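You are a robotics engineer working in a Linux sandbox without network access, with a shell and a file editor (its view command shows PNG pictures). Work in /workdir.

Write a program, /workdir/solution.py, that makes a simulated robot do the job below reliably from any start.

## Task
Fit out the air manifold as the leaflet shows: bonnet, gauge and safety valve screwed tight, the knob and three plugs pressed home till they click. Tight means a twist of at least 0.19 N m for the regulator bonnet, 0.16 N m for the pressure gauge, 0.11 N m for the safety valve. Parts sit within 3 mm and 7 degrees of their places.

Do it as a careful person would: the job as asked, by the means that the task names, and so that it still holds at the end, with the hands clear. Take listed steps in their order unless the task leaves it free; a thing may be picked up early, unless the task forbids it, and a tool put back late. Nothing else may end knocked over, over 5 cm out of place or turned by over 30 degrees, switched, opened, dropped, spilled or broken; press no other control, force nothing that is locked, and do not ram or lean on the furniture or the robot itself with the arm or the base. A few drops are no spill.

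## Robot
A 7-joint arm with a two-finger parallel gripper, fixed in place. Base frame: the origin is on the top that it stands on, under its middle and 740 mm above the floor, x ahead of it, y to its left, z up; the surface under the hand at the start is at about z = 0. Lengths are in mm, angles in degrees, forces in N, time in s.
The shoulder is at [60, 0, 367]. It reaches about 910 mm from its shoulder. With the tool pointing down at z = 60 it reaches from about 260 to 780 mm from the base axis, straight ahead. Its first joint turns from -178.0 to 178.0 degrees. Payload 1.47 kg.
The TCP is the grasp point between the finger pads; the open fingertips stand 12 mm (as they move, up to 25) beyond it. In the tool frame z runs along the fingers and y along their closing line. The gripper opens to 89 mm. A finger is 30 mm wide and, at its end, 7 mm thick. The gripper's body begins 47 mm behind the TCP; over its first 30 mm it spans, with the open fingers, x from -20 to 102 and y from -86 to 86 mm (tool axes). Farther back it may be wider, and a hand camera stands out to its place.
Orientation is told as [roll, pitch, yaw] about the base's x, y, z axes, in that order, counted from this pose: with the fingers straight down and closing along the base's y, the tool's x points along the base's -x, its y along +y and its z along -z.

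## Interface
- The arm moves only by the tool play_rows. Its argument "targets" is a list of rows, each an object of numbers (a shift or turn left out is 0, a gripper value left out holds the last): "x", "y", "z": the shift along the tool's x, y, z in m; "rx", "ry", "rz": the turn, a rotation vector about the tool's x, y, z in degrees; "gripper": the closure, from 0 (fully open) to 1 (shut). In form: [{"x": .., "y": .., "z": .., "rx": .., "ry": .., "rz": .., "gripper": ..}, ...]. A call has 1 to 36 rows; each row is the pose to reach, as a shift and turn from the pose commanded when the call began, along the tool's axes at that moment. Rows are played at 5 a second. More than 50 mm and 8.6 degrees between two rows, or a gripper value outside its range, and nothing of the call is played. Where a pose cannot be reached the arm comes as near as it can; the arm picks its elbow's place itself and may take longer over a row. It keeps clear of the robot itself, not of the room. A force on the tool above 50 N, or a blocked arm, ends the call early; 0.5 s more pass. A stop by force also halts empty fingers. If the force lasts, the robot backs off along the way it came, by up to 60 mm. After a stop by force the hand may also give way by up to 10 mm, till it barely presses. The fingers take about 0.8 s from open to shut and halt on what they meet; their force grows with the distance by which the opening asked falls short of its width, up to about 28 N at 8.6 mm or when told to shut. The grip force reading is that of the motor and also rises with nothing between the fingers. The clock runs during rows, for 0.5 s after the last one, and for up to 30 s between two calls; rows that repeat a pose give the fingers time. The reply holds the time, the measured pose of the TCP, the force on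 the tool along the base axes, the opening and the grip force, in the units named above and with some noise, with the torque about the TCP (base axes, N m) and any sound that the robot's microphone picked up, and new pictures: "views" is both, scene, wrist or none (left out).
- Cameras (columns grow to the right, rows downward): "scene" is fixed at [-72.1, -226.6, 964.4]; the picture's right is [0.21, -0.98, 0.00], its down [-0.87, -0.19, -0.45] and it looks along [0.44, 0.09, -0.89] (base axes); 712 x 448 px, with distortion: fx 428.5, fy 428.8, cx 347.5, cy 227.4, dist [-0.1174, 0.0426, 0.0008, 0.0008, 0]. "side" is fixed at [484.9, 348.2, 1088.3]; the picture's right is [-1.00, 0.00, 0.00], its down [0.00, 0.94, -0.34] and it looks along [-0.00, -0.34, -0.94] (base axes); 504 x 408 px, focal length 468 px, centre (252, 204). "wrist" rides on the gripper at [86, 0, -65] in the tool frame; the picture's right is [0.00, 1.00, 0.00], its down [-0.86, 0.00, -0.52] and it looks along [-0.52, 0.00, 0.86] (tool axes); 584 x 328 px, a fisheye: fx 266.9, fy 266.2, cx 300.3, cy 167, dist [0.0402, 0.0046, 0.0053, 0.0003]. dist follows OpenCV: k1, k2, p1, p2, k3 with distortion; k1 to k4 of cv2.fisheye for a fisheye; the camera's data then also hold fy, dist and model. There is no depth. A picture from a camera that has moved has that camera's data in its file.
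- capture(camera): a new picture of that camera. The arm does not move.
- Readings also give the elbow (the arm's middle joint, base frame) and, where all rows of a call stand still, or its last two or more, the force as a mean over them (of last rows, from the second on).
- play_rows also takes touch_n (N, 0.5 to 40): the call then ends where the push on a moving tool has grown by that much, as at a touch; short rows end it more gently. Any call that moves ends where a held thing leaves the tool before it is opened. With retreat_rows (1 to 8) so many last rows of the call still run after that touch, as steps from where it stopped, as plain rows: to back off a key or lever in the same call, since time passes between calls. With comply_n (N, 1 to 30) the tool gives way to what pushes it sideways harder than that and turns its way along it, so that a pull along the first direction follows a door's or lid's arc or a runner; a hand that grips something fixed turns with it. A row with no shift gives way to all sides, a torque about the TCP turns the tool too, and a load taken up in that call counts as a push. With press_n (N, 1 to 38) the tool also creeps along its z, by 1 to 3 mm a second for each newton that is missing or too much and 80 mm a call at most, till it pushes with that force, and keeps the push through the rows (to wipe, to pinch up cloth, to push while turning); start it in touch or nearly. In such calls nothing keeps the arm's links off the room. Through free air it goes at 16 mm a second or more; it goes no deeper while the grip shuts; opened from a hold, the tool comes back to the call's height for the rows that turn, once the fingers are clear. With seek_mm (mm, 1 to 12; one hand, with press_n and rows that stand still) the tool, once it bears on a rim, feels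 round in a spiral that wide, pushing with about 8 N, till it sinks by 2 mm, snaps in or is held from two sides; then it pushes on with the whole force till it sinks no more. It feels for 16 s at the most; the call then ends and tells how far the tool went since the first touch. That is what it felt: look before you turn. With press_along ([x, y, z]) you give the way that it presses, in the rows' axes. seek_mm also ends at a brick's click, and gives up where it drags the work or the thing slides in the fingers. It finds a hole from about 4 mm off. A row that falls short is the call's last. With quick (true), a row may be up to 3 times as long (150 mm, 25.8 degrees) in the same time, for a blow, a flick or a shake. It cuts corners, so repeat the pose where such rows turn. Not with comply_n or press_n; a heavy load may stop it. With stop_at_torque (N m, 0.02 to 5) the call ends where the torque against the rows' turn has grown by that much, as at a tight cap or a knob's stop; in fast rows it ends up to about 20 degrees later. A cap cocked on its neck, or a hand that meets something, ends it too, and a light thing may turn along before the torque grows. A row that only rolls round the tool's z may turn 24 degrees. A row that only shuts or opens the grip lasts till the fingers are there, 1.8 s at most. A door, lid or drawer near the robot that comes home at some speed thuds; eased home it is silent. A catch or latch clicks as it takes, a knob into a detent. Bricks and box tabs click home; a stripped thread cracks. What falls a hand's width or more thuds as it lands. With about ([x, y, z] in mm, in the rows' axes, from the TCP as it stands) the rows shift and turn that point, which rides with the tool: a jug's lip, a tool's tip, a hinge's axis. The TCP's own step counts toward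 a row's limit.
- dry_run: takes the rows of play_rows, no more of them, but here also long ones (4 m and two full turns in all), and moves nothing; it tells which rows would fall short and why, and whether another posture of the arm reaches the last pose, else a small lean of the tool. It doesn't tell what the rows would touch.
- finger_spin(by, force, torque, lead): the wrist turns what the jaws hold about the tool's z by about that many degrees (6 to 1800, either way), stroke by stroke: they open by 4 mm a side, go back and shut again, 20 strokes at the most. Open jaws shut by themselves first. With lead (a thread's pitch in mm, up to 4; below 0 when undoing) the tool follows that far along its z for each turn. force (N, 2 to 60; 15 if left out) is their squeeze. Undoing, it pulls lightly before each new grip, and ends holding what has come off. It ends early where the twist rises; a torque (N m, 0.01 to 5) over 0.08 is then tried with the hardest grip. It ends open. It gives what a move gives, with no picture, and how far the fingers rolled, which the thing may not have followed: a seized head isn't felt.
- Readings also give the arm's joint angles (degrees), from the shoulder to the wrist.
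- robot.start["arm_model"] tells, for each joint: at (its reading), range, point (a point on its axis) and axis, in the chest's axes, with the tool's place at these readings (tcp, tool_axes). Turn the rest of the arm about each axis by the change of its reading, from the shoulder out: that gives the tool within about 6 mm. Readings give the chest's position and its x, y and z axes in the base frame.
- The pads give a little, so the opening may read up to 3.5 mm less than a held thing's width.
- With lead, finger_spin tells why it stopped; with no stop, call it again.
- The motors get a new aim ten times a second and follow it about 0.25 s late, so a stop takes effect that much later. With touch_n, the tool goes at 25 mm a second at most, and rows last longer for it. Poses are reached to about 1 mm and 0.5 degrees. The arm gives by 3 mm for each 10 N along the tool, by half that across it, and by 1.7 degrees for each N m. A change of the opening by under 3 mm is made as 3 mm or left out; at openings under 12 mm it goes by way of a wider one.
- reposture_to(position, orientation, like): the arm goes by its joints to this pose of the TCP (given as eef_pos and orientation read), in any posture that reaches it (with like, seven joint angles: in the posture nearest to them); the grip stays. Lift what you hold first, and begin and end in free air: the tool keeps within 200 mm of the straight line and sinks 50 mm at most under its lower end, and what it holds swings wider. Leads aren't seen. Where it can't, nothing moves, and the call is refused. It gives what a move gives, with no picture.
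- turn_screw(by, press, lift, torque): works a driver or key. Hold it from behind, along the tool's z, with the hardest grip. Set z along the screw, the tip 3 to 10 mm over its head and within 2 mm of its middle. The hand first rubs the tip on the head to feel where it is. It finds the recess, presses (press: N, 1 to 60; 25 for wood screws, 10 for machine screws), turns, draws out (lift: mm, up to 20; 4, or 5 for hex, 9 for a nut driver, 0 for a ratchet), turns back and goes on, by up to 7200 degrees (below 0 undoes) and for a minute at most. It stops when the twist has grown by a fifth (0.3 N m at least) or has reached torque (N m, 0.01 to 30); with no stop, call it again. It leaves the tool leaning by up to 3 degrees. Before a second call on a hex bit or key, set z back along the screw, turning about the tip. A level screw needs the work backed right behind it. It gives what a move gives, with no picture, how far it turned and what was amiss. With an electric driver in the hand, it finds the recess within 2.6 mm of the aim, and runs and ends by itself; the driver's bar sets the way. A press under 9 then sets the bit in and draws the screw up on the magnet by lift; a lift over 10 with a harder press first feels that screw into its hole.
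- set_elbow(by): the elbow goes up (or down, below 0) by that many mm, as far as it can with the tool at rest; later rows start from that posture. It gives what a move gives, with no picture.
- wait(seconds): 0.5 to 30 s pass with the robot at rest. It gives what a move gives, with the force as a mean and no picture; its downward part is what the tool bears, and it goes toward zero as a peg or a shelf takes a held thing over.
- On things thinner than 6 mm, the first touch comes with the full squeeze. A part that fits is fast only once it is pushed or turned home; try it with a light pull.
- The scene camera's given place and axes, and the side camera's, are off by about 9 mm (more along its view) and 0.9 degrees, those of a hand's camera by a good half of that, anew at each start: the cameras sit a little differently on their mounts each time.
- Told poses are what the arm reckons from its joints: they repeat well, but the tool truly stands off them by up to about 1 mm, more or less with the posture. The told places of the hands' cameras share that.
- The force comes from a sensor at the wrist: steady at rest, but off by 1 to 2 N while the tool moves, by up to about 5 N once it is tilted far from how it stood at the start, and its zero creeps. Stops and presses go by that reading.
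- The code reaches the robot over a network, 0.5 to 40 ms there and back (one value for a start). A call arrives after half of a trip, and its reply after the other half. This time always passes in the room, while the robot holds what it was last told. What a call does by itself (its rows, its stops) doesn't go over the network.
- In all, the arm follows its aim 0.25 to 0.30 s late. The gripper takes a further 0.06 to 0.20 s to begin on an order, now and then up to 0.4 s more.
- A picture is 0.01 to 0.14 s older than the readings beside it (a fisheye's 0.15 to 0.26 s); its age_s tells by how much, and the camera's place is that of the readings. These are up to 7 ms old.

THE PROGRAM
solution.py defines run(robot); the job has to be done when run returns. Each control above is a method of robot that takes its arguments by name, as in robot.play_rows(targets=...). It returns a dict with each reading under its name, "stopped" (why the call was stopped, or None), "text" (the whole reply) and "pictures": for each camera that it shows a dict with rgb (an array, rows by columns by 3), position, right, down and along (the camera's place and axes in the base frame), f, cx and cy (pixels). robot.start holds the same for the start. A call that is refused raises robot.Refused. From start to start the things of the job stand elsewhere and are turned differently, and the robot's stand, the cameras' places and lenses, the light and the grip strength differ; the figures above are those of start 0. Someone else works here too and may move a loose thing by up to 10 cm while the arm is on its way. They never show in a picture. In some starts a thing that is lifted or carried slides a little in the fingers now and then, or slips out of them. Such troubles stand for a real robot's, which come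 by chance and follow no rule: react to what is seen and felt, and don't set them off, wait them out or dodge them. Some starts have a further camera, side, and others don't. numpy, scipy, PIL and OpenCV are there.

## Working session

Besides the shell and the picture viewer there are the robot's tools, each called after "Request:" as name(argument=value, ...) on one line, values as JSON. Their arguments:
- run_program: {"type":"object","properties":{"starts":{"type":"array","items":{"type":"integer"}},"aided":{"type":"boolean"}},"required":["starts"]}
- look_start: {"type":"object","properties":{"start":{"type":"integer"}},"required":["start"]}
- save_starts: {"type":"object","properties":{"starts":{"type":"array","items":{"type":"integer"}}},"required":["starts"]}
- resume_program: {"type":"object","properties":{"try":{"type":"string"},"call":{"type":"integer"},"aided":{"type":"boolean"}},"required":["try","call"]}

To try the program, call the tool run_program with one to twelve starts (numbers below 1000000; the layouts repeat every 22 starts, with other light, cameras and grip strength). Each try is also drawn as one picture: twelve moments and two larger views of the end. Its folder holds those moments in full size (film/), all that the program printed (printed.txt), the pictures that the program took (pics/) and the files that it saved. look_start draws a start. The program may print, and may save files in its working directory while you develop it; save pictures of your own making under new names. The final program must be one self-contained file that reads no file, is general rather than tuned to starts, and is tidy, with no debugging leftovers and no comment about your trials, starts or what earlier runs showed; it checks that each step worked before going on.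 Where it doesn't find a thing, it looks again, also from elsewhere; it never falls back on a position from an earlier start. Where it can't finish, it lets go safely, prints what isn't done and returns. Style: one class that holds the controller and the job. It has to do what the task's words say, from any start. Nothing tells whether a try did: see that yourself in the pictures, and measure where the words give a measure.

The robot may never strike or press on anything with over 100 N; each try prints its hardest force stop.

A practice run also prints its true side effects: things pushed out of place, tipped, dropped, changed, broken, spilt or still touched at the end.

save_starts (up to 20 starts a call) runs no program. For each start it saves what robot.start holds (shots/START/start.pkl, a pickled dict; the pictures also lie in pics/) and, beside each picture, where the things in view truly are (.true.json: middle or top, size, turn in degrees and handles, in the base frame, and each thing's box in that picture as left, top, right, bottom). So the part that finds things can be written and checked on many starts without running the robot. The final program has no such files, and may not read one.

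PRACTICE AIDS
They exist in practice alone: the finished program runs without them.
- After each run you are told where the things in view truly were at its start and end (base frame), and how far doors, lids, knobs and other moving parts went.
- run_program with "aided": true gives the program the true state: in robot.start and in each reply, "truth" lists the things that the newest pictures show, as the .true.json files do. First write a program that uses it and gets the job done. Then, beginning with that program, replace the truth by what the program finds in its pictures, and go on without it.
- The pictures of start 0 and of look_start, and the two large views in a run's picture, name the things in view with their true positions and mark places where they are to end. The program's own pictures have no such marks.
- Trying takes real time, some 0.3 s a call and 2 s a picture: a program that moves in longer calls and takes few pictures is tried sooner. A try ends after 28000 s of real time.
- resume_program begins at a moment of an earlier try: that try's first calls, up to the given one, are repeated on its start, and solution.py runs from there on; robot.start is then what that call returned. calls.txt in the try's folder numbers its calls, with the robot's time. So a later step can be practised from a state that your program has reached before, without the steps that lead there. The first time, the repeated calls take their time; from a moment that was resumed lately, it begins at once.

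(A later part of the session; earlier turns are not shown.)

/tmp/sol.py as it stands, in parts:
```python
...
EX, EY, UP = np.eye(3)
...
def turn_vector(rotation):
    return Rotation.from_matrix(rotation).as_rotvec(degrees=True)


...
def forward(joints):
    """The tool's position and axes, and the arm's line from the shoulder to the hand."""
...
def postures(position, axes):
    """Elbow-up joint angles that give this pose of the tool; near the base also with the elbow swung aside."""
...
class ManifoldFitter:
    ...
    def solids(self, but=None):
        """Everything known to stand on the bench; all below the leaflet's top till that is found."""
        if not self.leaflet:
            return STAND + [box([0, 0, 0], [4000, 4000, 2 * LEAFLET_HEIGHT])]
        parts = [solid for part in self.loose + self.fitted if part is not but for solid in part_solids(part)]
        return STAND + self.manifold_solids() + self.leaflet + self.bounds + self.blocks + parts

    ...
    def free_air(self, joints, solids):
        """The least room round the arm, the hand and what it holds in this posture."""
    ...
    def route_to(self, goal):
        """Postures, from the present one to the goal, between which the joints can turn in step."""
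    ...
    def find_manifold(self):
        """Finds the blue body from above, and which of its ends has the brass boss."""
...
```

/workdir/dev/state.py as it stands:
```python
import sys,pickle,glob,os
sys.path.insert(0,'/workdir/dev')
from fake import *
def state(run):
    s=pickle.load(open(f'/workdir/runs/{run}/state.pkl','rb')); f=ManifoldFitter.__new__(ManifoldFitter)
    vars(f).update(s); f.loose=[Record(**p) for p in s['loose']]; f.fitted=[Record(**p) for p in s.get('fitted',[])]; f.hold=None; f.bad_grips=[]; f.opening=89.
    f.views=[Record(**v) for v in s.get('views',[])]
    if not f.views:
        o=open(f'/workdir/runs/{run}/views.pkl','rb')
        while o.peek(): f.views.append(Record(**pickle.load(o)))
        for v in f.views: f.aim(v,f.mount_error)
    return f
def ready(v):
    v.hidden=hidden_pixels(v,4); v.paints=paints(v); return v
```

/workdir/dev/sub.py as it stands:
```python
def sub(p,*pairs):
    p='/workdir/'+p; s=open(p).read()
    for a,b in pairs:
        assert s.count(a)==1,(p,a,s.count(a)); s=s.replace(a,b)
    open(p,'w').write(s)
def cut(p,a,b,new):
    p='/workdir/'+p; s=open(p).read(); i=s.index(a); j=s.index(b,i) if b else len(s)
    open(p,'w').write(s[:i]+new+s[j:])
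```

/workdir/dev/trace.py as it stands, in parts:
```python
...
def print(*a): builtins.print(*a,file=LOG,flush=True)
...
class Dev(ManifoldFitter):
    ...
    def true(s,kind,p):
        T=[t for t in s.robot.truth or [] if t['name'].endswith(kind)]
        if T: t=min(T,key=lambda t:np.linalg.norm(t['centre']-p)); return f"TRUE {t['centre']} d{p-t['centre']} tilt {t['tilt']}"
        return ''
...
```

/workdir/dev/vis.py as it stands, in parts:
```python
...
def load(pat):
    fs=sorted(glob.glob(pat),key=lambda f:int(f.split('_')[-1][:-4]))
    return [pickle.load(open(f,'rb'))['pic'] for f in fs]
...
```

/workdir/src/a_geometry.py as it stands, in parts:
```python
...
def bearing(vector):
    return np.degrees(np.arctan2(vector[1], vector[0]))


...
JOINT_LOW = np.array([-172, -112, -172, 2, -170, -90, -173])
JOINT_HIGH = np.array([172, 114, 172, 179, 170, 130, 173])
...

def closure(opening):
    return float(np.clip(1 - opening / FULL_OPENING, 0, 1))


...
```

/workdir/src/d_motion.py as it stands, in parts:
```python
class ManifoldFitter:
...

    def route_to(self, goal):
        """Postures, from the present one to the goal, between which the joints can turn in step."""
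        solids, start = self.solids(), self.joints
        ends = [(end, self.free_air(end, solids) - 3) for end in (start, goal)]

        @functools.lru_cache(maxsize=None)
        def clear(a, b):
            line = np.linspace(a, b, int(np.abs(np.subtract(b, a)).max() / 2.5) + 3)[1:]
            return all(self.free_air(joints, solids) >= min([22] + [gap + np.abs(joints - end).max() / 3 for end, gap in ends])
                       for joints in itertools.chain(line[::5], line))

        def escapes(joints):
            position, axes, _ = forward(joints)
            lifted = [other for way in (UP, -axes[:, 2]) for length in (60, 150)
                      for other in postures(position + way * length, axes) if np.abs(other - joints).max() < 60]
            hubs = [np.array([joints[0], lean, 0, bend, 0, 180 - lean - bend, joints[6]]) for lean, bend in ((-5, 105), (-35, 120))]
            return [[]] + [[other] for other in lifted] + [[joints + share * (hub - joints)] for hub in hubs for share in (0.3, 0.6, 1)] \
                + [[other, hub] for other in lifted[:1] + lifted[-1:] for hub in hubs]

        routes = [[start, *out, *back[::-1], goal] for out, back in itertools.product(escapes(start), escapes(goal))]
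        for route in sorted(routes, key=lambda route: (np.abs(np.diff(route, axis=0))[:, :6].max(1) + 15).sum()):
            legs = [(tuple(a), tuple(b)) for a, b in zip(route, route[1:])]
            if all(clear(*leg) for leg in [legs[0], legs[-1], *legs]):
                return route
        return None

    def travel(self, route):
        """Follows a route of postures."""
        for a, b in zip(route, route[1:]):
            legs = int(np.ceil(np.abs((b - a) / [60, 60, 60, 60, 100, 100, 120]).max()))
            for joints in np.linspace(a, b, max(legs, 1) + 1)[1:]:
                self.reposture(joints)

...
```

```bash
cd /workdir; for s in 46 58 60 61; do echo == $s; grep -n -B3 -A1 'Trying again: there is no way' runs/028_start$s/log.txt | cut -c1-260 | head -40; done
```

```text
== 46
106-#719-719 t1042 plan(<plug [ 472.8 -165.5    9. ] ax[ 68 -73   0] m0.84> [ 349.1 -109.4    0. ] 100) -> (<grip sl-50 w18 c20 tipH22> <at [ 485.3 -178.9   30.8] q[ -29   49    0   87   12   83 -167] op27 c80> <final [343.5 -88.4  88.8] q[ 11   0   0 163 -80 
107-#719 t1042 take(<plug [ 472.8 -165.5    9. ] ax[ 68 -73   0] m0.84> <grip sl-50 w18 c20 tipH22> <at [ 485.3 -178.9   30.8] q[ -29   49    0   87   12   83 -167] op27 c80>) RAISED RuntimeError('there is no way there')
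108-#712 t1042 bring(plug 175) RAISED RuntimeError('there is no way there')
109:Trying again: there is no way there.
110-TRUE [474.0, 0.0, 9.0] d[-1.3 -0.5  0. ] tilt 90 #719-729 t1055 inspect(<plug [472.5  -0.2   9. ] ax[-52  85   0] m0.87>) -> <plug [472.7  -0.5   9. ] ax[-52  85   0] m0.78>
--
131-#807-807 t1171 plan(<plug [ 472.7 -165.5    9. ] ax[ 68 -73   0] m0.85> [ 269.1 -109.4    0. ] 100) -> (<grip sl60 w18 c15 tipH21> <at [ 482.3 -175.8   31.1] q[-27  40   0 101  11  68  13] op32 c19> <at [447.1 132.7  31.1] q[ 29  21   0 137 -58  36 -39] op
132-#807 t1171 take(<plug [ 472.7 -165.5    9. ] ax[ 68 -73   0] m0.85> <grip sl60 w18 c15 tipH21> <at [ 482.3 -175.8   31.1] q[-27  40   0 101  11  68  13] op32 c19>) RAISED RuntimeError('there is no way there')
133-#800 t1171 bring(plug 255) RAISED RuntimeError('there is no way there')
134:Trying again: there is no way there.
135-TRUE [473.0, -166.0, 9.0] d[-0.2  0.5  0. ] tilt 90 #807-815 t1182 inspect(<plug [ 472.7 -165.5    9. ] ax[ 68 -73   0] m0.85>) -> <plug [ 472.8 -165.5    9. ] ax[ 68 -74   0] m0.85>
136-#815-815 t1182 plan(<plug [ 472.8 -165.5    9. ] ax[ 68 -74   0] m0.85> [ 269.1 -109.4    0. ] 100) -> (<grip sl-50 w18 c70 tipH22> <at [ 485.2 -179.    30.8] q[ -29   49    0   87   12   83 -167] op27 c80> <final [274.7 -88.4  88.8] q[ 13   2   0 161 -51 
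137-#815 t1182 take(<plug [ 472.8 -165.5    9. ] ax[ 68 -74   0] m0.85> <grip sl-50 w18 c70 tipH22> <at [ 485.2 -179.    30.8] q[ -29   49    0   87   12   83 -167] op27 c80>) RAISED RuntimeError('there is no way there')
138-#807 t1182 bring(plug 255) RAISED RuntimeError('there is no way there')
139:Trying again: there is no way there.
140-#815-837 t1209 survey() -> None
--
142-#846-846 t1222 plan(<plug [ 472.6 -165.5    9. ] ax[ 68 -73   0] m0.84> [ 269.1 -109.4    0. ] 100) -> (<grip sl60 w18 c66 tipH23> <at [ 483.6 -177.2   31.1] q[-27  40   0 100  10  68  13] op32 c18> <at [446.1 134.4  31.1] q[ 29  21   0 137 -57  36 -39] op
143-#846 t1222 take(<plug [ 472.6 -165.5    9. ] ax[ 68 -73   0] m0.84> <grip sl60 w18 c66 tipH23> <at [ 483.6 -177.2   31.1] q[-27  40   0 100  10  68  13] op32 c18>) RAISED RuntimeError('there is no way there')
144-#837 t1222 bring(plug 255) RAISED RuntimeError('there is no way there')
145:Trying again: there is no way there.
146-TRUE [473.0, -166.0, 9.0] d[-0.4  0.5  0. ] tilt 90 #846-854 t1233 inspect(<plug [ 472.6 -165.5    9. ] ax[ 68 -73   0] m0.84>) -> <plug [ 472.6 -165.5    9. ] ax[ 68 -73   0] m0.85>
== 58
123-#823-823 t1182 plan(<plug [ 499.4 -170.8    9. ] ax[92 39  0] m0.79> [409.6 113.6  -0.5] 100) -> (<grip sl-90 w18 c2 tipH26> <at [ 505.3 -168.3   27. ] q[-21  27   0 127   0  27 136] op32 c16> <at [355.9 322.2  27. ] q[  47   22    0  135    0   23 -133] o
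124-#823 t1182 take(<plug [ 499.4 -170.8    9. ] ax[92 39  0] m0.79> <grip sl-90 w18 c2 tipH26> <at [ 505.3 -168.3   27. ] q[-21  27   0 127   0  27 136] op32 c16>) RAISED RuntimeError('there is no way there')
125-#816 t1182 bring(plug 255) RAISED RuntimeError('there is no way there')
126:Trying again: there is no way there.
127-TRUE [499.0, -172.0, 9.0] d[0.4 1.2 0. ] tilt 90 #823-829 t1189 inspect(<plug [ 499.4 -170.8    9. ] ax[92 39  0] m0.79>) -> <plug [ 499.4 -170.8    9. ] ax[92 39  0] m0.79>
== 60
165-#952-952 t1368 plan(<plug [360.2   8.3   9. ] ax[-76 -65   0] m0.82> [303.9 219.4  -0.2] 100) -> (<grip sl-50 w18 c20 tipH22> <at [346.3  -3.5  30.8] q[-47  33   0 169 -65 -45 -31] op32 c58> <final [293.1 238.2  88.6] q[ 69  21   0 133 -40  69 -22] op23 c1
166-#952 t1368 take(<plug [360.2   8.3   9. ] ax[-76 -65   0] m0.82> <grip sl-50 w18 c20 tipH22> <at [346.3  -3.5  30.8] q[-47  33   0 169 -65 -45 -31] op32 c58>) RAISED RuntimeError('there is no way there')
167-#946 t1368 bring(plug 255) RAISED RuntimeError('there is no way there')
168:Trying again: there is no way there.
169-TRUE [361.0, 9.0, 9.0] d[-0.7 -0.3  0. ] tilt 90 #952-961 t1382 inspect(<plug [360.2   8.3   9. ] ax[-76 -65   0] m0.82>) -> <plug [360.3   8.7   9. ] ax[-75 -67   0] m0.75>
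170-#961-961 t1382 plan(<plug [360.3   8.7   9. ] ax[-75 -67   0] m0.75> [303.9 219.4  -0.2] 100) -> (<grip sl50 w18 c20 tipH22> <at [346.7  -3.5  30.8] q[-47  33   0 168 -67 -44 150] op32 c60> <final [293.1 238.2  88.6] q[ 69  21   0 133 -40  69 158] op23 c45
171-#961 t1382 take(<plug [360.3   8.7   9. ] ax[-75 -67   0] m0.75> <grip sl50 w18 c20 tipH22> <at [346.7  -3.5  30.8] q[-47  33   0 168 -67 -44 150] op32 c60>) RAISED RuntimeError('there is no way there')
172-#952 t1382 bring(plug 255) RAISED RuntimeError('there is no way there')
173:Trying again: there is no way there.
174-#961-981 t1404 survey() -> None
--
176-#987-987 t1411 plan(<plug [360.6   9.    9. ] ax[-75 -66   0] m0.73> [303.9 219.4  -0.2] 100) -> (<grip sl-30 w18 c25 tipH20> <at [343.6  -5.9  27.5] q[-111   47   60  163   91   19  169] op32 c100> <final [317.  232.4  92.8] q[ 43  18   0 126  -1  65  -1]
177-#987 t1411 take(<plug [360.6   9.    9. ] ax[-75 -66   0] m0.73> <grip sl-30 w18 c25 tipH20> <at [343.6  -5.9  27.5] q[-111   47   60  163   91   19  169] op32 c100>) RAISED RuntimeError('there is no way there')
178-#981 t1411 bring(plug 255) RAISED RuntimeError('there is no way there')
179:Trying again: there is no way there.
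180-TRUE [361.0, 9.0, 9.0] d[-0.6 -0.2  0. ] tilt 90 #987-993 t1419 inspect(<plug [360.6   9.    9. ] ax[-75 -66   0] m0.73>) -> <plug [360.4   8.8   9. ] ax[-75 -66   0] m0.73>
== 61
112-#751-751 t1058 plan(<plug [390.5 160.4   9. ] ax[-33 -94   0] m0.80> [209.9 249.8  -0.4] 100) -> (<grip sl-50 w18 c20 tipH22> <at [384.4 143.1  30.8] q[-13  34   0 152 -77 -41  -9] op23 c82> <final [204.3 270.8  88.4] q[ 77  25   0 124 -21  78 -14] op32 c1
113-#751 t1058 take(<plug [390.5 160.4   9. ] ax[-33 -94   0] m0.80> <grip sl-50 w18 c20 tipH22> <at [384.4 143.1  30.8] q[-13  34   0 152 -77 -41  -9] op23 c82>) RAISED RuntimeError('there is no way there')
114-#743 t1058 bring(plug 175) RAISED RuntimeError('there is no way there')
115:Trying again: there is no way there.
116-TRUE [322.0, -44.0, 9.0] d[0.4 0.3 0. ] tilt 90 #751-758 t1067 inspect(<plug [322.7 -43.4   9. ] ax[50 87  0] m0.87>) -> <plug [322.4 -43.7   9. ] ax[50 86  0] m0.80>
```

```bash
cd /workdir; grep -h "press(" runs/028_start*/log.txt | cut -c1-120 | head -50; grep -h "limit at 50" runs/028_start*/log.txt | cut -c1-200 | head -20; grep -l "50 N" runs/028_start*/*
```

```text
#398-401 t605 press(<knob [ 524.1 -109.4  115.3] ax[  0   0 100] m0.00>) -> True
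#758-762 t1107 press(<plug [ 349.1 -109.4   65. ] ax[  0   0 100] m0.00>) -> True
#795-799 t1161 press(<plug [ 309.1 -109.4   65. ] ax[  0   0 100] m0.00>) -> True
#915-919 t1332 press(<plug [ 269.1 -109.4   65. ] ax[  0   0 100] m0.00>) -> True
#454-457 t651 press(<knob [519.8 364.1 115. ] ax[  0   0 100] m0.00>) -> True
#816-820 t1146 press(<plug [396.1 240.4  64.7] ax[  0   0 100] m0.00>) -> True
#857 t1200 press(<plug [367.8 212.1  64.7] ax[  0   0 100] m0.00>) RAISED RuntimeError('stopped in row 2: the force on t
#865-868 t1214 press(<plug [367.8 212.1  64.7] ax[  0   0 100] m0.00>) -> True
#905-909 t1273 press(<plug [339.5 183.8  64.7] ax[  0   0 100] m0.00>) -> True
#434-437 t632 press(<knob [589.8 294.  114.8] ax[  0   0 100] m0.00>) -> True
#767-770 t1103 press(<plug [466.1 170.2  64.5] ax[  0   0 100] m0.00>) -> False
#770-773 t1109 press(<plug [466.1 170.2  64.5] ax[  0   0 100] m0.00>) -> True
#811-815 t1172 press(<plug [437.9 141.9  64.5] ax[  0   0 100] m0.00>) -> True
#885-889 t1277 press(<plug [409.6 113.6  64.5] ax[  0   0 100] m0.00>) -> True
#432-435 t627 press(<knob [448.9 152.  115. ] ax[  0   0 100] m0.00>) -> True
#761-765 t1076 press(<plug [325.3  28.2  64.7] ax[  0   0 100] m0.00>) -> True
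#831-835 t1175 press(<plug [297.   -0.1  64.7] ax[  0   0 100] m0.00>) -> True
#897-901 t1267 press(<plug [268.7 -28.4  64.7] ax[  0   0 100] m0.00>) -> True
#558-561 t832 press(<knob [484.6 399.4 115.1] ax[  0   0 100] m0.00>) -> True
#871-875 t1264 press(<plug [360.6 275.8  64.8] ax[  0   0 100] m0.00>) -> True
#941-945 t1359 press(<plug [332.3 247.6  64.8] ax[  0   0 100] m0.00>) -> True
#1024-1028 t1472 press(<plug [303.9 219.4  64.8] ax[  0   0 100] m0.00>) -> True
#432-435 t629 press(<knob [209.6 424.8 114.9] ax[  0   0 100] m0.00>) -> True
#786-790 t1116 press(<plug [209.9 249.8  64.6] ax[  0   0 100] m0.00>) -> True
#825-829 t1176 press(<plug [210.  209.8  64.6] ax[  0   0 100] m0.00>) -> True
#892-896 t1272 press(<plug [210.  169.8  64.6] ax[  0   0 100] m0.00>) -> True
#447-450 t672 press(<knob [484.4 398.6 115.2] ax[  0   0 100] m0.00>) -> True
#789-793 t1158 press(<plug [360.6 274.9  64.9] ax[  0   0 100] m0.00>) -> True
#829-833 t1218 press(<plug [332.3 246.7  64.9] ax[  0   0 100] m0.00>) -> True
#867-871 t1275 press(<plug [304.  218.4  64.9] ax[  0   0 100] m0.00>) -> True
#581-584 t833 press(<knob [520.4 363.7 115.1] ax[  0   0 100] m0.00>) -> True
#993-997 t1387 press(<plug [396.4 240.2  64.8] ax[  0   0 100] m0.00>) -> True
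#1033-1037 t1448 press(<plug [368.1 211.9  64.8] ax[  0   0 100] m0.00>) -> True
#1071-1075 t1502 press(<plug [339.7 183.7  64.8] ax[  0   0 100] m0.00>) -> True
#401-404 t571 press(<knob [414.4 328.2 115.4] ax[  0   0 100] m0.00>) -> True
#785-789 t1083 press(<plug [290.4 204.8  65.1] ax[  0   0 100] m0.00>) -> True
#855-859 t1186 press(<plug [262.  176.5  65.1] ax[  0   0 100] m0.00>) -> True
#920-924 t1275 press(<plug [233.7 148.3  65.1] ax[  0   0 100] m0.00>) -> True
   #759 play_rows stopped in row 4: the force on the tool passed its limit at 50 N (the readings are from after the stop); the commanded pose is now the measured one ['heard: snap'] [-0.1, 0.0, 0.6]
   #916 play_rows stopped in row 4: the force on the tool passed its limit at 50 N (the readings are from after the stop); the commanded pose is now the measured one ['heard: snap'] [-1.1, 0.1, 2.3]
   #859 play_rows stopped in row 2: the force on the tool passed its limit at 50 N (the readings are from after the stop); the commanded pose is now the measured one ['heard: snap'] [-0.7, -0.1, 0.4]
#857 t1200 press(<plug [367.8 212.1  64.7] ax[  0   0 100] m0.00>) RAISED RuntimeError('stopped in row 2: the force on the tool passed its limit at 50 N (the readings are from after the stop); the com
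#851 t1200 secure(<plug [367.8 212.1  64.7] ax[  0   0 100] m0.00>) RAISED RuntimeError('stopped in row 2: the force on the tool passed its limit at 50 N (the readings are from after the stop); the co
Trying again: stopped in row 2: the force on the tool passed its limit at 50 N (the readings are from after the stop); the commanded pose is now the measured one.
   #906 play_rows stopped in row 4: the force on the tool passed its limit at 50 N (the readings are from after the stop); the commanded pose is now the measured one ['heard: snap'] [-0.8, -0.5, 0.3]
   #762 play_rows stopped in row 4: the force on the tool passed its limit at 50 N (the readings are from after the stop); the commanded pose is now the measured one ['heard: snap'] [-1.0, 0.1, 1.8]
   #832 play_rows stopped in row 4: the force on the tool passed its limit at 50 N (the readings are from after the stop); the commanded pose is now the measured one ['heard: snap'] [0.2, 0.2, 0.5]
   #893 play_rows stopped in row 4: the force on the tool passed its limit at 50 N (the readings are from after the stop); the commanded pose is now the measured one ['heard: snap'] [0.3, -0.1, 1.0]
   #830 play_rows stopped in row 4: the force on the tool passed its limit at 50 N (the readings are from after the stop); the commanded pose is now the measured one ['heard: snap'] [-0.1, -0.8, 1.9]
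   #1072 play_rows stopped in row 4: the force on the tool passed its limit at 50 N (the readings are from after the stop); the commanded pose is now the measured one ['heard: snap'] [0.0, -0.2, 1.7]
   #921 play_rows stopped in row 3: the force on the tool passed its limit at 50 N (the readings are from after the stop); the commanded pose is now the measured one ['heard: snap'] [0.3, 0.2, 0.1]
runs/028_start46/log.txt
runs/028_start56/log.txt
runs/028_start59/log.txt
runs/028_start61/log.txt
runs/028_start62/log.txt
runs/028_start63/log.txt
runs/028_start64/log.txtgrep: runs/028_start46/film: Is a directory
grep: runs/028_start46/pics: Is a directory
grep: runs/028_start50/film: Is a directory
grep: runs/028_start50/pics: Is a directory
grep: runs/028_start56/film: Is a directory
grep: runs/028_start56/pics: Is a directory
grep: runs/028_start57/film: Is a directory
grep: runs/028_start57/pics: Is a directory
grep: runs/028_start58/film: Is a directory
grep: runs/028_start58/pics: Is a directory
grep: runs/028_start59/film: Is a directory
grep: runs/028_start59/pics: Is a directory
grep: runs/028_start60/film: Is a directory
grep: runs/028_start60/pics: Is a directory
grep: runs/028_start61/film: Is a directory
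grep: runs/028_start61/pics: Is a directory
grep: runs/028_start62/film: Is a directory
grep: runs/028_start62/pics: Is a directory
grep: runs/028_start63/film: Is a directory
grep: runs/028_start63/pics: Is a directory
grep: runs/028_start64/film: Is a directory
grep: runs/028_start64/pics: Is a directory
grep: runs/028_start65/film: Is a directory
grep: runs/028_start65/pics: Is a directory
```

```bash
cd /workdir; cat > /tmp/a2.py <<'E'
import sys,pickle,time
sys.path.insert(0,'/workdir/dev')
from state import *
def at_step(run,step,call):
    f=state(run); n,st=pickle.load(open(f'/workdir/runs/{run}/steps.pkl','rb'))[step]
    f.loose,f.fitted=[[Record(**p) for p in st[k]] for k in('loose','fitted')]
    v=[v for v in f.views if v.call<=call][-1]; f.joints=v.joints; f.position,f.axes=v.tool; f.opening=v.opening
    return f
if __name__=='__main__':
  for run,step,call,q,op in [('028_start46',10,807,[-27,40,0,101,11,68,13],38),('028_start58',10,823,[-21,27,0,127,0,27,136],38),('028_start60',10,952,[-47,33,0,169,-65,-45,-31],38),('028_start61',8,751,[-13,34,0,152,-77,-41,-9],29)]:
    f=at_step(run,step,call); f.opening=op
    S=f.solids(); q=np.array(q,float)
    print(run,f.joints,'gap start',f.free_air(f.joints,S),'goal',f.free_air(q,S),forward(q)[0],forward(f.joints)[0])
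    t=time.time(); print(f.route_to(q),time.time()-t)
    t=time.time(); [f.free_air(q,S) for _ in range(100)]; print((time.time()-t)*10,'ms')
    p,a,_=forward(q)
    for d in (0,20,40,60,100,150):
        print(d,[ (j.round(),round(f.free_air(j,S),1)) for j in postures(p+d*UP,a) if abs(j-q).max()<60])
E
python3 /tmp/a2.py
```

```text
028_start46 [-70.4  52.3  -0.8 140.  -83.2 -59.5 -33.3] gap start 23.122027546067365 goal 8.73791613083744 [ 481.84 -172.01   89.83] [ 385.53 -186.75   85.97]
None 0.14125633239746094
0.535888671875 ms
0 [(array([-27.,  40.,   0., 101.,  11.,  68.,  13.]), np.float64(8.7))]
20 [(array([-27.,  38.,   0., 101.,  11.,  70.,  13.]), np.float64(18.7))]
40 [(array([-27.,  35.,   0., 101.,  11.,  72.,  14.]), np.float64(21.1))]
60 [(array([-27.,  33.,   0., 101.,  10.,  75.,  14.]), np.float64(25.5))]
100 [(array([-27.,  29.,   0., 100.,  10.,  80.,  15.]), np.float64(30.0))]
150 [(array([-27.,  25.,   0.,  97.,  10.,  86.,  16.]), np.float64(30.0))]
028_start58 [-19.9  16.3  -1.4 139.   44.6  15.6 -94.1] gap start 27.49729891581171 goal 12.430446425988634 [ 499.97 -168.89   82.18] [ 484.99 -172.14  122.19]
None 0.3639359474182129
0.38784027099609375 ms
0 [(array([-21.,  27.,   0., 127.,  -0.,  27., 136.]), np.float64(12.4))]
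20 [(array([-21.,  24.,   0., 127.,  -0.,  30., 136.]), np.float64(12.4))]
40 [(array([-21.,  21.,   0., 127.,  -0.,  33., 136.]), np.float64(12.4))]
60 [(array([-21.,  18.,   0., 127.,  -0.,  35., 136.]), np.float64(12.4))]
100 [(array([-21.,  13.,   0., 126.,  -0.,  42., 136.]), np.float64(12.4))]
150 [(array([-21.,   8.,   0., 124.,  -0.,  49., 136.]), np.float64(13.3))]
028_start60 [  8.3   2.   -7.7 153.2  12.4  31.6 -70.4] gap start 30.0 goal 29.16343256051391 [341.85   1.17  89.35] [384.23  16.18 126.09]
None 0.2912266254425049
0.4745674133300781 ms
0 [(array([-47.,  33.,   0., 169., -65., -45., -31.]), np.float64(29.2)), (array([-87.,  38.,  35., 174., -45., -27., -57.]), np.float64(6.7)), (array([ -2.,  44., -35., 165., -66., -70., -15.]), np.float64(30.0))]
20 [(array([-48.,  27.,   0., 170., -71., -43., -24.]), np.float64(30.0)), (array([-89.,  31.,  35., 174., -61., -25., -41.]), np.float64(18.7)), (array([ -6.,  35., -35., 167., -71., -63., -14.]), np.float64(30.0))]
40 [(array([-49.,  21.,   0., 170., -79., -41., -15.]), np.float64(30.0)), (array([-89.,  25.,  35., 172., -78., -26., -22.]), np.float64(30.0)), (array([ -9.,  26., -35., 169., -77., -56., -10.]), np.float64(30.0))]
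60 [(array([-50.,  15.,   0., 169., -87., -40.,  -5.]), np.float64(30.0)), (array([-88.,  18.,  35., 169., -91., -29.,  -5.]), np.float64(30.0)), (array([-12.,  18., -35., 169., -85., -50.,  -4.]), np.float64(30.0))]
100 [(array([ -49.,    4.,    0.,  166., -103.,  -41.,   16.]), np.float64(30.0)), (array([ -84.,    5.,   35.,  166., -105.,  -39.,   17.]), np.float64(30.0)), (array([ -14.,    5.,  -35.,  166., -101.,  -44.,   15.]), np.float64(30.0)), (array([ 12.,   7., -60., 167., -99., -47.,  14.]), np.float64(30.0))]
150 []
028_start61 [ 26.5  19.7  -0.3 128.    5.7  48.9 -97.4] gap start 30.0 goal 30.0 [384.26 144.48  90.94] [412.7  188.26 119.08]
None 0.3706941604614258
0.27448177337646484 ms
0 [(array([-13.,  34.,   0., 152., -77., -41.,  -9.]), np.float64(30.0)), (array([-52.,  40.,  35., 157., -67., -20., -29.]), np.float64(30.0)), (array([ 26.,  43., -35., 150., -73., -64.,   1.]), np.float64(30.0))]
20 [(array([-13.,  30.,   0., 152., -82., -40.,  -3.]), np.float64(30.0)), (array([-52.,  36.,  35., 154., -84., -20., -10.]), np.float64(30.0)), (array([ 25.,  37., -35., 151., -78., -60.,   3.]), np.float64(30.0)), (array([-71.,  43.,  60., 165., -24., -10., -67.]), np.float64(30.0))]
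40 [(array([-14.,  25.,   0., 152., -88., -40.,   4.]), np.float64(30.0)), (array([-51.,  31.,  35., 152., -96., -23.,   6.]), np.float64(30.0)), (array([ 24.,  31., -35., 151., -82., -57.,   7.]), np.float64(30.0))]
60 [(array([-14.,  21.,   0., 151., -93., -40.,  12.]), np.float64(30.0)), (array([ -49.,   26.,   35.,  150., -104.,  -26.,   18.]), np.float64(30.0)), (array([ 23.,  26., -35., 151., -88., -54.,  12.]), np.float64(30.0))]
100 [(array([ -13.,   13.,    0.,  149., -104.,  -41.,   27.]), np.float64(30.0)), (array([ -47.,   17.,   35.,  148., -113.,  -33.,   33.]), np.float64(30.0)), (array([ 22.,  16., -35., 150., -99., -49.,  24.]), np.float64(30.0)), (array([ 47.,  26., -60., 150., -93., -61.,  22.]), np.float64(30.0))]
150 [(array([ -11.,    5.,    0.,  145., -116.,  -45.,   44.]), np.float64(30.0)), (array([ -46.,    6.,   35.,  145., -119.,  -42.,   47.]), np.float64(30.0)), (array([  23.,    6.,  -35.,  146., -113.,  -48.,   42.]), np.float64(30.0))]
```

```bash
cd /workdir; cat dev/sub.py; python3 - <<'E'
import sys; sys.path.insert(0,'/workdir/dev')
from sub import *
cut('src/d_motion.py','    def route_to(self, goal):','    def travel(self, route):','''    def route_to(self, goal):
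        """Postures, from the present one to the goal, between which the joints can turn in step."""
        solids, start = self.solids(), self.joints
        ends = [(end, self.free_air(end, solids) - 3) for end in (start, goal)]

        @functools.lru_cache(maxsize=None)
        def clear(a, b, room=22, widening=0.33):
            line = np.linspace(a, b, int(np.abs(np.subtract(b, a)).max() / 2.5) + 3)[1:]
            return all(self.free_air(joints, solids)
                       >= min([room] + [gap + widening * np.abs(joints - end).max() for end, gap in ends])
                       for joints in itertools.chain(line[::5], line))

        def escapes(joints):
            position, axes, _ = forward(joints)
            lifted = [other for way in (UP, -axes[:, 2]) for length in (60, 150)
                      for other in postures(position + way * length, axes) if np.abs(other - joints).max() < 60]
            hubs = [np.array([bearing(position), lean, 0, bend, 0, 180 - lean - bend, joints[6]])
                    for lean, bend in ((-5, 105), (-35, 120))]
            return [[]] + [[other] for other in lifted] \\
                + [[joints + share * (hub - joints)] for hub in hubs for share in (0.3, 0.6, 1)] \\
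                + [[other, hub] for other in lifted[:1] + lifted[-1:] for hub in hubs]

        routes = [[start, *out, *back[::-1], goal] for out, back in itertools.product(escapes(start), escapes(goal))]
        for route in sorted(routes, key=lambda route: (np.abs(np.diff(route, axis=0))[:, :6].max(1) + 15).sum()):
            legs = [(tuple(a), tuple(b)) for a, b in zip(route, route[1:])]
            if all(clear(*leg) for leg in [legs[0], legs[-1], *legs]):
                return route
        return random_route(start, goal, lambda a, b: clear(tuple(a), tuple(b), 17, 0.12))

''')
sub('src/a_geometry.py',('''def closure(opening):''','''def random_route(start, goal, clear):
    """A route of clear legs found by growing trees of postures from both ends; None if they do not meet."""
    random, trees = np.random.default_rng(0), [[[start]], [[goal]]]
    low = np.minimum(np.minimum(start, goal) - [30, 5, 0, 5, 20, 10, 40], [180, -40, 0, 90, 0, 60, 180]).clip(JOINT_LOW)
    high = np.maximum(np.maximum(start, goal) + [30, 5, 0, 5, 20, 10, 40], [-180, 0, 0, 120, 0, 90, -180]).clip(None, JOINT_HIGH)

    def nearest(tree, joints):
        return tree[np.argmin(((np.array([path[-1] for path in tree]) - joints) ** 2).sum(1))]

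    for count in range(1500):
        side, aim = count % 2, random.uniform(low, high)
        path = nearest(trees[side], aim)
        step = path[-1] + (aim - path[-1]) * min(1, 20 / np.abs(aim - path[-1]).max())
        if clear(path[-1], step):
            trees[side].append(path + [step])
            back = nearest(trees[1 - side], step)
            if clear(step, back[-1]):
                rest = (path + [step] + back[::-1])[::1 - 2 * side]
                route = [rest.pop(0)]
                while rest:
                    index = next((index for index in range(len(rest) - 1, 0, -1) if clear(route[-1], rest[index])), 0)
                    route, rest = route + [rest[index]], rest[index + 1:]
                return route
    return None


def closure(opening):'''))
E
sed -i 's/^    p,a,_=forward(q)/    continue/' /tmp/a2.py; python3 /tmp/a2.py
```

```text
def sub(p,*pairs):
    p='/workdir/'+p; s=open(p).read()
    for a,b in pairs:
        assert s.count(a)==1,(p,a,s.count(a)); s=s.replace(a,b)
    open(p,'w').write(s)
def cut(p,a,b,new):
    p='/workdir/'+p; s=open(p).read(); i=s.index(a); j=s.index(b,i) if b else len(s)
    open(p,'w').write(s[:i]+new+s[j:])
028_start46 [-70.4  52.3  -0.8 140.  -83.2 -59.5 -33.3] gap start 23.122027546067365 goal 8.73791613083744 [ 481.84 -172.01   89.83] [ 385.53 -186.75   85.97]
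[array([-70.4,  52.3,  -0.8, 140. , -83.2, -59.5, -33.3]), array([-52.84,  22.56,  -0.59, 128.79, -67.89, -28.07, -40.68]), array([-26.64,  35.24,  -0.01, 106.95,  -9.  ,  67.87,  -1.42]), array([-27.,  40.,   0., 101.,  11.,  68.,  13.])] 0.1741931438446045
0.500948429107666 ms
028_start58 [-19.9  16.3  -1.4 139.   44.6  15.6 -94.1] gap start 27.49729891581171 goal 12.430446425988634 [ 499.97 -168.89   82.18] [ 484.99 -172.14  122.19]
[array([-19.9,  16.3,  -1.4, 139. ,  44.6,  15.6, -94.1]), array([-15.63,  13.94,  -1.08, 136.87,  26.79,  29.49, -14.1 ]), array([-18.67,  12.23,  -0.28, 130.97,   5.56,  44.84,  56.  ]), array([-21.,  27.,   0., 127.,   0.,  27., 136.])] 0.5341434478759766
0.38953065872192383 ms
028_start60 [  8.3   2.   -7.7 153.2  12.4  31.6 -70.4] gap start 30.0 goal 29.16343256051391 [341.85   1.17  89.35] [384.23  16.18 126.09]
[array([  8.3,   2. ,  -7.7, 153.2,  12.4,  31.6, -70.4]), array([ -5.38,  -3.66,  -4.55, 157.43, -37.39,  33.18, -69.35]), array([-47.,  33.,   0., 169., -65., -45., -31.])] 0.4688074588775635
0.4514145851135254 ms
028_start61 [ 26.5  19.7  -0.3 128.    5.7  48.9 -97.4] gap start 30.0 goal 30.0 [384.26 144.48  90.94] [412.7  188.26 119.08]
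[array([ 26.5,  19.7,  -0.3, 128. ,   5.7,  48.9, -97.4]), array([  23.73,   10.88,   -0.27,  133.79,  -14.3 ,   45.68, -104.31]), array([ -2.49,  22.55,  -0.07, 149.53, -72.84,  -7.26, -43.37]), array([-13.,  34.,   0., 152., -77., -41.,  -9.])] 0.43639135360717773
0.2680039405822754 ms
```

Request:
save_starts(starts=[200,201,202,203,204,205,206,207,208,209,210,211,212,213,214,215,216,217,218,219])

```text
shots/200: start.pkl, pics/000_scene.true.json, pics/000_wrist.true.json, pics/000_side.true.json
shots/201: start.pkl, pics/000_scene.true.json, pics/000_wrist.true.json, pics/000_side.true.json
shots/202: start.pkl, pics/000_scene.true.json, pics/000_wrist.true.json, pics/000_side.true.json
shots/203: start.pkl, pics/000_scene.true.json, pics/000_wrist.true.json, pics/000_side.true.json
shots/204: start.pkl, pics/000_scene.true.json, pics/000_wrist.true.json, pics/000_side.true.json
shots/205: start.pkl, pics/000_scene.true.json, pics/000_wrist.true.json, pics/000_side.true.json
shots/206: start.pkl, pics/000_scene.true.json, pics/000_wrist.true.json, pics/000_side.true.json
shots/207: start.pkl, pics/000_scene.true.json, pics/000_wrist.true.json, pics/000_side.true.json
shots/208: start.pkl, pics/000_scene.true.json, pics/000_wrist.true.json, pics/000_side.true.json
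shots/209: start.pkl, pics/000_scene.true.json, pics/000_wrist.true.json, pics/000_side.true.json
shots/210: start.pkl, pics/000_scene.true.json, pics/000_wrist.true.json, pics/000_side.true.json
shots/211: start.pkl, pics/000_scene.true.json, pics/000_wrist.true.json, pics/000_side.true.json
shots/212: start.pkl, pics/000_scene.true.json, pics/000_wrist.true.json, pics/000_side.true.json
shots/213: start.pkl, pics/000_scene.true.json, pics/000_wrist.true.json, pics/000_side.true.json
shots/214: start.pkl, pics/000_scene.true.json, pics/000_wrist.true.json, pics/000_side.true.json
shots/215: start.pkl, pics/000_scene.true.json, pics/000_wrist.true.json, pics/000_side.true.json
shots/216: start.pkl, pics/000_scene.true.json, pics/000_wrist.true.json, pics/000_side.true.json
shots/217: start.pkl, pics/000_scene.true.json, pics/000_wrist.true.json, pics/000_side.true.json
shots/218: start.pkl, pics/000_scene.true.json, pics/000_wrist.true.json, pics/000_side.true.json
shots/219: start.pkl, pics/000_scene.true.json, pics/000_wrist.true.json, pics/000_side.true.json
```

Request:
save_starts(starts=[220,221,222,223,224,225,226,227,228,229,230,231,232,233,234,235,236,237,238,239])

```text
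shots/220: start.pkl, pics/000_scene.true.json, pics/000_wrist.true.json, pics/000_side.true.json
shots/221: start.pkl, pics/000_scene.true.json, pics/000_wrist.true.json, pics/000_side.true.json
shots/222: start.pkl, pics/000_scene.true.json, pics/000_wrist.true.json, pics/000_side.true.json
shots/223: start.pkl, pics/000_scene.true.json, pics/000_wrist.true.json, pics/000_side.true.json
shots/224: start.pkl, pics/000_scene.true.json, pics/000_wrist.true.json, pics/000_side.true.json
shots/225: start.pkl, pics/000_scene.true.json, pics/000_wrist.true.json, pics/000_side.true.json
shots/226: start.pkl, pics/000_scene.true.json, pics/000_wrist.true.json, pics/000_side.true.json
shots/227: start.pkl, pics/000_scene.true.json, pics/000_wrist.true.json, pics/000_side.true.json
shots/228: start.pkl, pics/000_scene.true.json, pics/000_wrist.true.json, pics/000_side.true.json
shots/229: start.pkl, pics/000_scene.true.json, pics/000_wrist.true.json, pics/000_side.true.json
shots/230: start.pkl, pics/000_scene.true.json, pics/000_wrist.true.json, pics/000_side.true.json
shots/231: start.pkl, pics/000_scene.true.json, pics/000_wrist.true.json, pics/000_side.true.json
shots/232: start.pkl, pics/000_scene.true.json, pics/000_wrist.true.json, pics/000_side.true.json
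shots/233: start.pkl, pics/000_scene.true.json, pics/000_wrist.true.json, pics/000_side.true.json
shots/234: start.pkl, pics/000_scene.true.json, pics/000_wrist.true.json, pics/000_side.true.json
shots/235: start.pkl, pics/000_scene.true.json, pics/000_wrist.true.json, pics/000_side.true.json
shots/236: start.pkl, pics/000_scene.true.json, pics/000_wrist.true.json, pics/000_side.true.json
shots/237: start.pkl, pics/000_scene.true.json, pics/000_wrist.true.json, pics/000_side.true.json
shots/238: start.pkl, pics/000_scene.true.json, pics/000_wrist.true.json, pics/000_side.true.json
shots/239: start.pkl, pics/000_scene.true.json, pics/000_wrist.true.json, pics/000_side.true.json
```

Request:
save_starts(starts=[240,241,242,243,244,245,246,247,248,249,250,251,252,253,254,255,256,257,258,259])

```text
shots/240: start.pkl, pics/000_scene.true.json, pics/000_wrist.true.json, pics/000_side.true.json
shots/241: start.pkl, pics/000_scene.true.json, pics/000_wrist.true.json, pics/000_side.true.json
shots/242: start.pkl, pics/000_scene.true.json, pics/000_wrist.true.json, pics/000_side.true.json
shots/243: start.pkl, pics/000_scene.true.json, pics/000_wrist.true.json, pics/000_side.true.json
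shots/244: start.pkl, pics/000_scene.true.json, pics/000_wrist.true.json, pics/000_side.true.json
shots/245: start.pkl, pics/000_scene.true.json, pics/000_wrist.true.json, pics/000_side.true.json
shots/246: start.pkl, pics/000_scene.true.json, pics/000_wrist.true.json, pics/000_side.true.json
shots/247: start.pkl, pics/000_scene.true.json, pics/000_wrist.true.json, pics/000_side.true.json
shots/248: start.pkl, pics/000_scene.true.json, pics/000_wrist.true.json, pics/000_side.true.json
shots/249: start.pkl, pics/000_scene.true.json, pics/000_wrist.true.json, pics/000_side.true.json
shots/250: start.pkl, pics/000_scene.true.json, pics/000_wrist.true.json, pics/000_side.true.json
shots/251: start.pkl, pics/000_scene.true.json, pics/000_wrist.true.json, pics/000_side.true.json
shots/252: start.pkl, pics/000_scene.true.json, pics/000_wrist.true.json, pics/000_side.true.json
shots/253: start.pkl, pics/000_scene.true.json, pics/000_wrist.true.json, pics/000_side.true.json
shots/254: start.pkl, pics/000_scene.true.json, pics/000_wrist.true.json, pics/000_side.true.json
shots/255: start.pkl, pics/000_scene.true.json, pics/000_wrist.true.json, pics/000_side.true.json
shots/256: start.pkl, pics/000_scene.true.json, pics/000_wrist.true.json, pics/000_side.true.json
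shots/257: start.pkl, pics/000_scene.true.json, pics/000_wrist.true.json, pics/000_side.true.json
shots/258: start.pkl, pics/000_scene.true.json, pics/000_wrist.true.json, pics/000_side.true.json
shots/259: start.pkl, pics/000_scene.true.json, pics/000_wrist.true.json, pics/000_side.true.json
```

```bash
cd /workdir; cat > /tmp/a3.py <<'E'
import sys,pickle,json,time
sys.path.insert(0,'/workdir/dev')
from state import *
class R: pass
class Stop(Exception): pass
class F(ManifoldFitter):
    def move(s,position,axes=None,step=30,opening=None):
        j0=s.joints
        def r(j):
            p,a,_=forward(j); return np.r_[p-position,5*turn_vector(a.T@s.axes),0.05*(j-j0)]
        s.joints=least_squares(r,j0).x; s.position=position
    def look(s,t,*a,**k):
        s.t=t; r=super().look(t,*a,**k); raise Stop('NONE')
    def travel(s,route): raise Stop(f'route {len(route)} {np.abs(np.diff(route,axis=0)).max(1).round()}')
for S in [57,65]+list(range(200,260)):
    r=R(); r.start=pickle.load(open(f'/workdir/shots/{S}/start.pkl','rb'))
    f=F(r); j=f.joints; z=f.position[2]; t=time.time()
    T=[t for n in('scene','wrist') for t in (lambda d:d if isinstance(d,list) else d.get('things',d))(json.load(open(f'/workdir/shots/{S}/pics/000_{n}.true.json'))) if 'manifold' in t['name']]
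    try: f.find_manifold()
    except Stop as e: print(S,j.round().astype(int),int(z),np.round(r.start['orientation']).astype(int)[:2],'err',int(np.linalg.norm((f.t-T[0]['centre'])[:2])) if T else None,e,'%.1f'%(time.time()-t))
E
python3 /tmp/a3.py
```

```text
57 [  87   61 -111  128   55   87  135] 307 [0 0] err None route 4 [43. 89. 53.] 0.9
65 [ -98   58  115  134  -50   83 -140] 305 [0 0] err None route 4 [55. 81. 20.] 0.9
200 [-100  -55   74  131   53   78  127] 274 [0 0] err None route 4 [67. 73. 45.] 0.9
201 [-89  -6   2 120   0  66  94] 347 [0 0] err None route 2 [61.] 0.8
202 [  71   10    6  113   -1   57 -103] 277 [0 0] err None route 2 [47.] 0.8
203 [-75 -56  50 134  39  90 138] 370 [0 0] err None route 4 [48. 46. 43.] 0.9
204 [  38   -5    8  122    1   63 -135] 328 [0 0] err None route 2 [22.] 0.8
205 [  89  -26  -68  134  -28   60 -141] 280 [0 0] err None route 2 [61.] 0.7
206 [  73  -24  -42  128  -16   71 -140] 362 [0 0] err None route 2 [71.] 0.7
207 [106  18  13  96  -4  66 -60] 317 [0 0] err None route 2 [68.] 0.7
208 [  60  -29    6  140    3   69 -116] 349 [0 0] err None route 2 [53.] 0.7
209 [-56 -15  27 125   7  68 148] 360 [0 0] err None route 2 [54.] 0.7
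210 [  39  -12    4  134    1   58 -137] 300 [0 0] err None route 2 [26.] 0.7
211 [-78 -17   5 132   2  65 106] 339 [0 0] err None route 2 [66.] 0.8
212 [  59  -14    6  133    2   61 -117] 319 [0 0] err None route 2 [49.] 0.8
213 [  83  -42  -63  130  -38   76 -142] 330 [0 0] err None route 2 [89.] 0.8
214 [  48   -7  -23  134   -3   52 -153] 265 [0 0] err None route 2 [34.] 0.8
215 [  34    3    7  111    0   67 -139] 347 [0 0] err None route 2 [20.] 0.7
216 [  51  -15  -16  126   -4   69 -143] 365 [0 0] err None route 2 [34.] 0.7
217 [  65  -37  -37  135  -22   76 -141] 369 [0 0] err None route 2 [50.] 0.7
218 [ 84   1   5 115   0  65 -91] 336 [0 0] err None route 2 [61.] 0.7
219 [  52  -19    7  139    3   60 -123] 308 [0 0] err None route 2 [42.] 0.7
220 [-48  -9   4 138   1  51 135] 260 [0 0] err None route 2 [55.] 0.7
221 [  61    8    6  116   -1   56 -113] 277 [0 0] err None route 2 [62.] 0.7
222 [  31    3    7  113    0   64 -142] 326 [0 0] err None route 2 [71.] 0.7
223 [  79  -51  -55  130  -40   86 -140] 364 [0 0] err None route 2 [141.] 0.8
224 [  35   -8    3  136    0   52 -142] 269 [0 0] err None route 2 [32.] 0.8
225 [  83   59 -108  130   55   83  131] 287 [0 0] err None route 4 [59. 88. 20.] 0.8
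226 [106   8   6 106  -1  66 -68] 334 [0 0] err None route 2 [67.] 0.7
227 [ 85 -13   6 130   2  63 -90] 329 [0 0] err None route 2 [51.] 0.7
228 [  89  -29  -72  134  -32   60 -143] 270 [0 0] err None route 2 [87.] 0.7
229 [ 75   6   7 118  -1  57 -98] 285 [0 0] err None route 2 [36.] 0.7
230 [  45  -11    6  125    1   66 -130] 350 [0 0] err None route 2 [51.] 0.7
231 [  74  -32  -44  130  -22   75 -138] 371 [0 0] err None route 2 [114.] 0.7
232 [  50   -1    7  114    0   68 -124] 354 [0 0] err None route 2 [32.] 0.7
233 [-62  -8   3 121   0  67 121] 355 [0 0] err None route 2 [52.] 0.7
234 [  97  -32  -68  130  -32   67 -134] 304 [0 0] err None route 2 [89.] 0.7
235 [  74  -34  -69  132  -35   66 -156] 290 [0 0] err None route 2 [84.] 0.8
236 [  43  -18    7  133    2   65 -131] 341 [0 0] err None route 2 [29.] 0.7
237 [  48  -16    7  128    2   67 -126] 356 [0 0] err None route 2 [20.] 0.7
238 [ 83 -14   6 140   2  54 -92] 276 [0 0] err None route 2 [60.] 0.8
239 [  76  -28  -67  133  -29   62 -154] 288 [0 0] err None route 2 [61.] 0.8
240 [  29    5   10  116   -1   60 -140] 301 [0 0] err None route 2 [30.] 0.8
241 [  37   -3    6  116    0   67 -137] 355 [0 0] err None route 2 [32.] 0.7
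242 [-61  -5   2 126   0  60 121] 310 [0 0] err None route 2 [69.] 0.8
243 [-55 -15  27 125   7  68 149] 358 [0 0] err None route 2 [97.] 0.8
244 [  34    3    7  111    0   66 -138] 343 [0 0] err None route 2 [72.] 0.7
245 [-72  -2   0 126   0  56 108] 289 [0 0] err None route 2 [44.] 0.8
246 [  41    3    7  110    0   67 -132] 347 [0 0] err None route 2 [31.] 0.7
247 [  59  -25    6  145    3   60 -117] 303 [0 0] err None route 2 [60.] 0.7
248 [ 85  -2   6 115   0  67 -90] 351 [0 0] err None route 2 [46.] 0.7
249 [102  -3   6 131   0  52 -73] 267 [0 0] err None route 2 [65.] 0.7
250 [  42   -6    7  123    1   63 -132] 330 [0 0] err None route 2 [37.] 0.7
251 [ 81 -13   6 131   1  62 -94] 324 [0 0] err None route 2 [36.] 0.7
252 [  34    2    7  110    0   67 -139] 349 [0 0] err None route 2 [40.] 0.7
253 [-60 -29   6 146   3  62 123] 312 [0 0] err None route 3 [54. 11.] 0.8
254 [  89  -45  -64  124  -40   82 -140] 355 [0 0] err None route 2 [72.] 0.7
255 [-19   5  -5 120   1  54 156] 271 [0 0] err None route 2 [62.] 0.7
256 [  34    3    7  113    0   64 -138] 329 [0 0] err None route 2 [26.] 0.8
257 [  42  -26    7  142    3   63 -133] 320 [0 0] err None route 2 [53.] 0.7
258 [  46   -8    6  128    1   60 -128] 311 [0 0] err None route 2 [29.] 0.7
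259 [  56   -8    6  130    1   58 -119] 301 [0 0] err None route 2 [24.] 0.7
```

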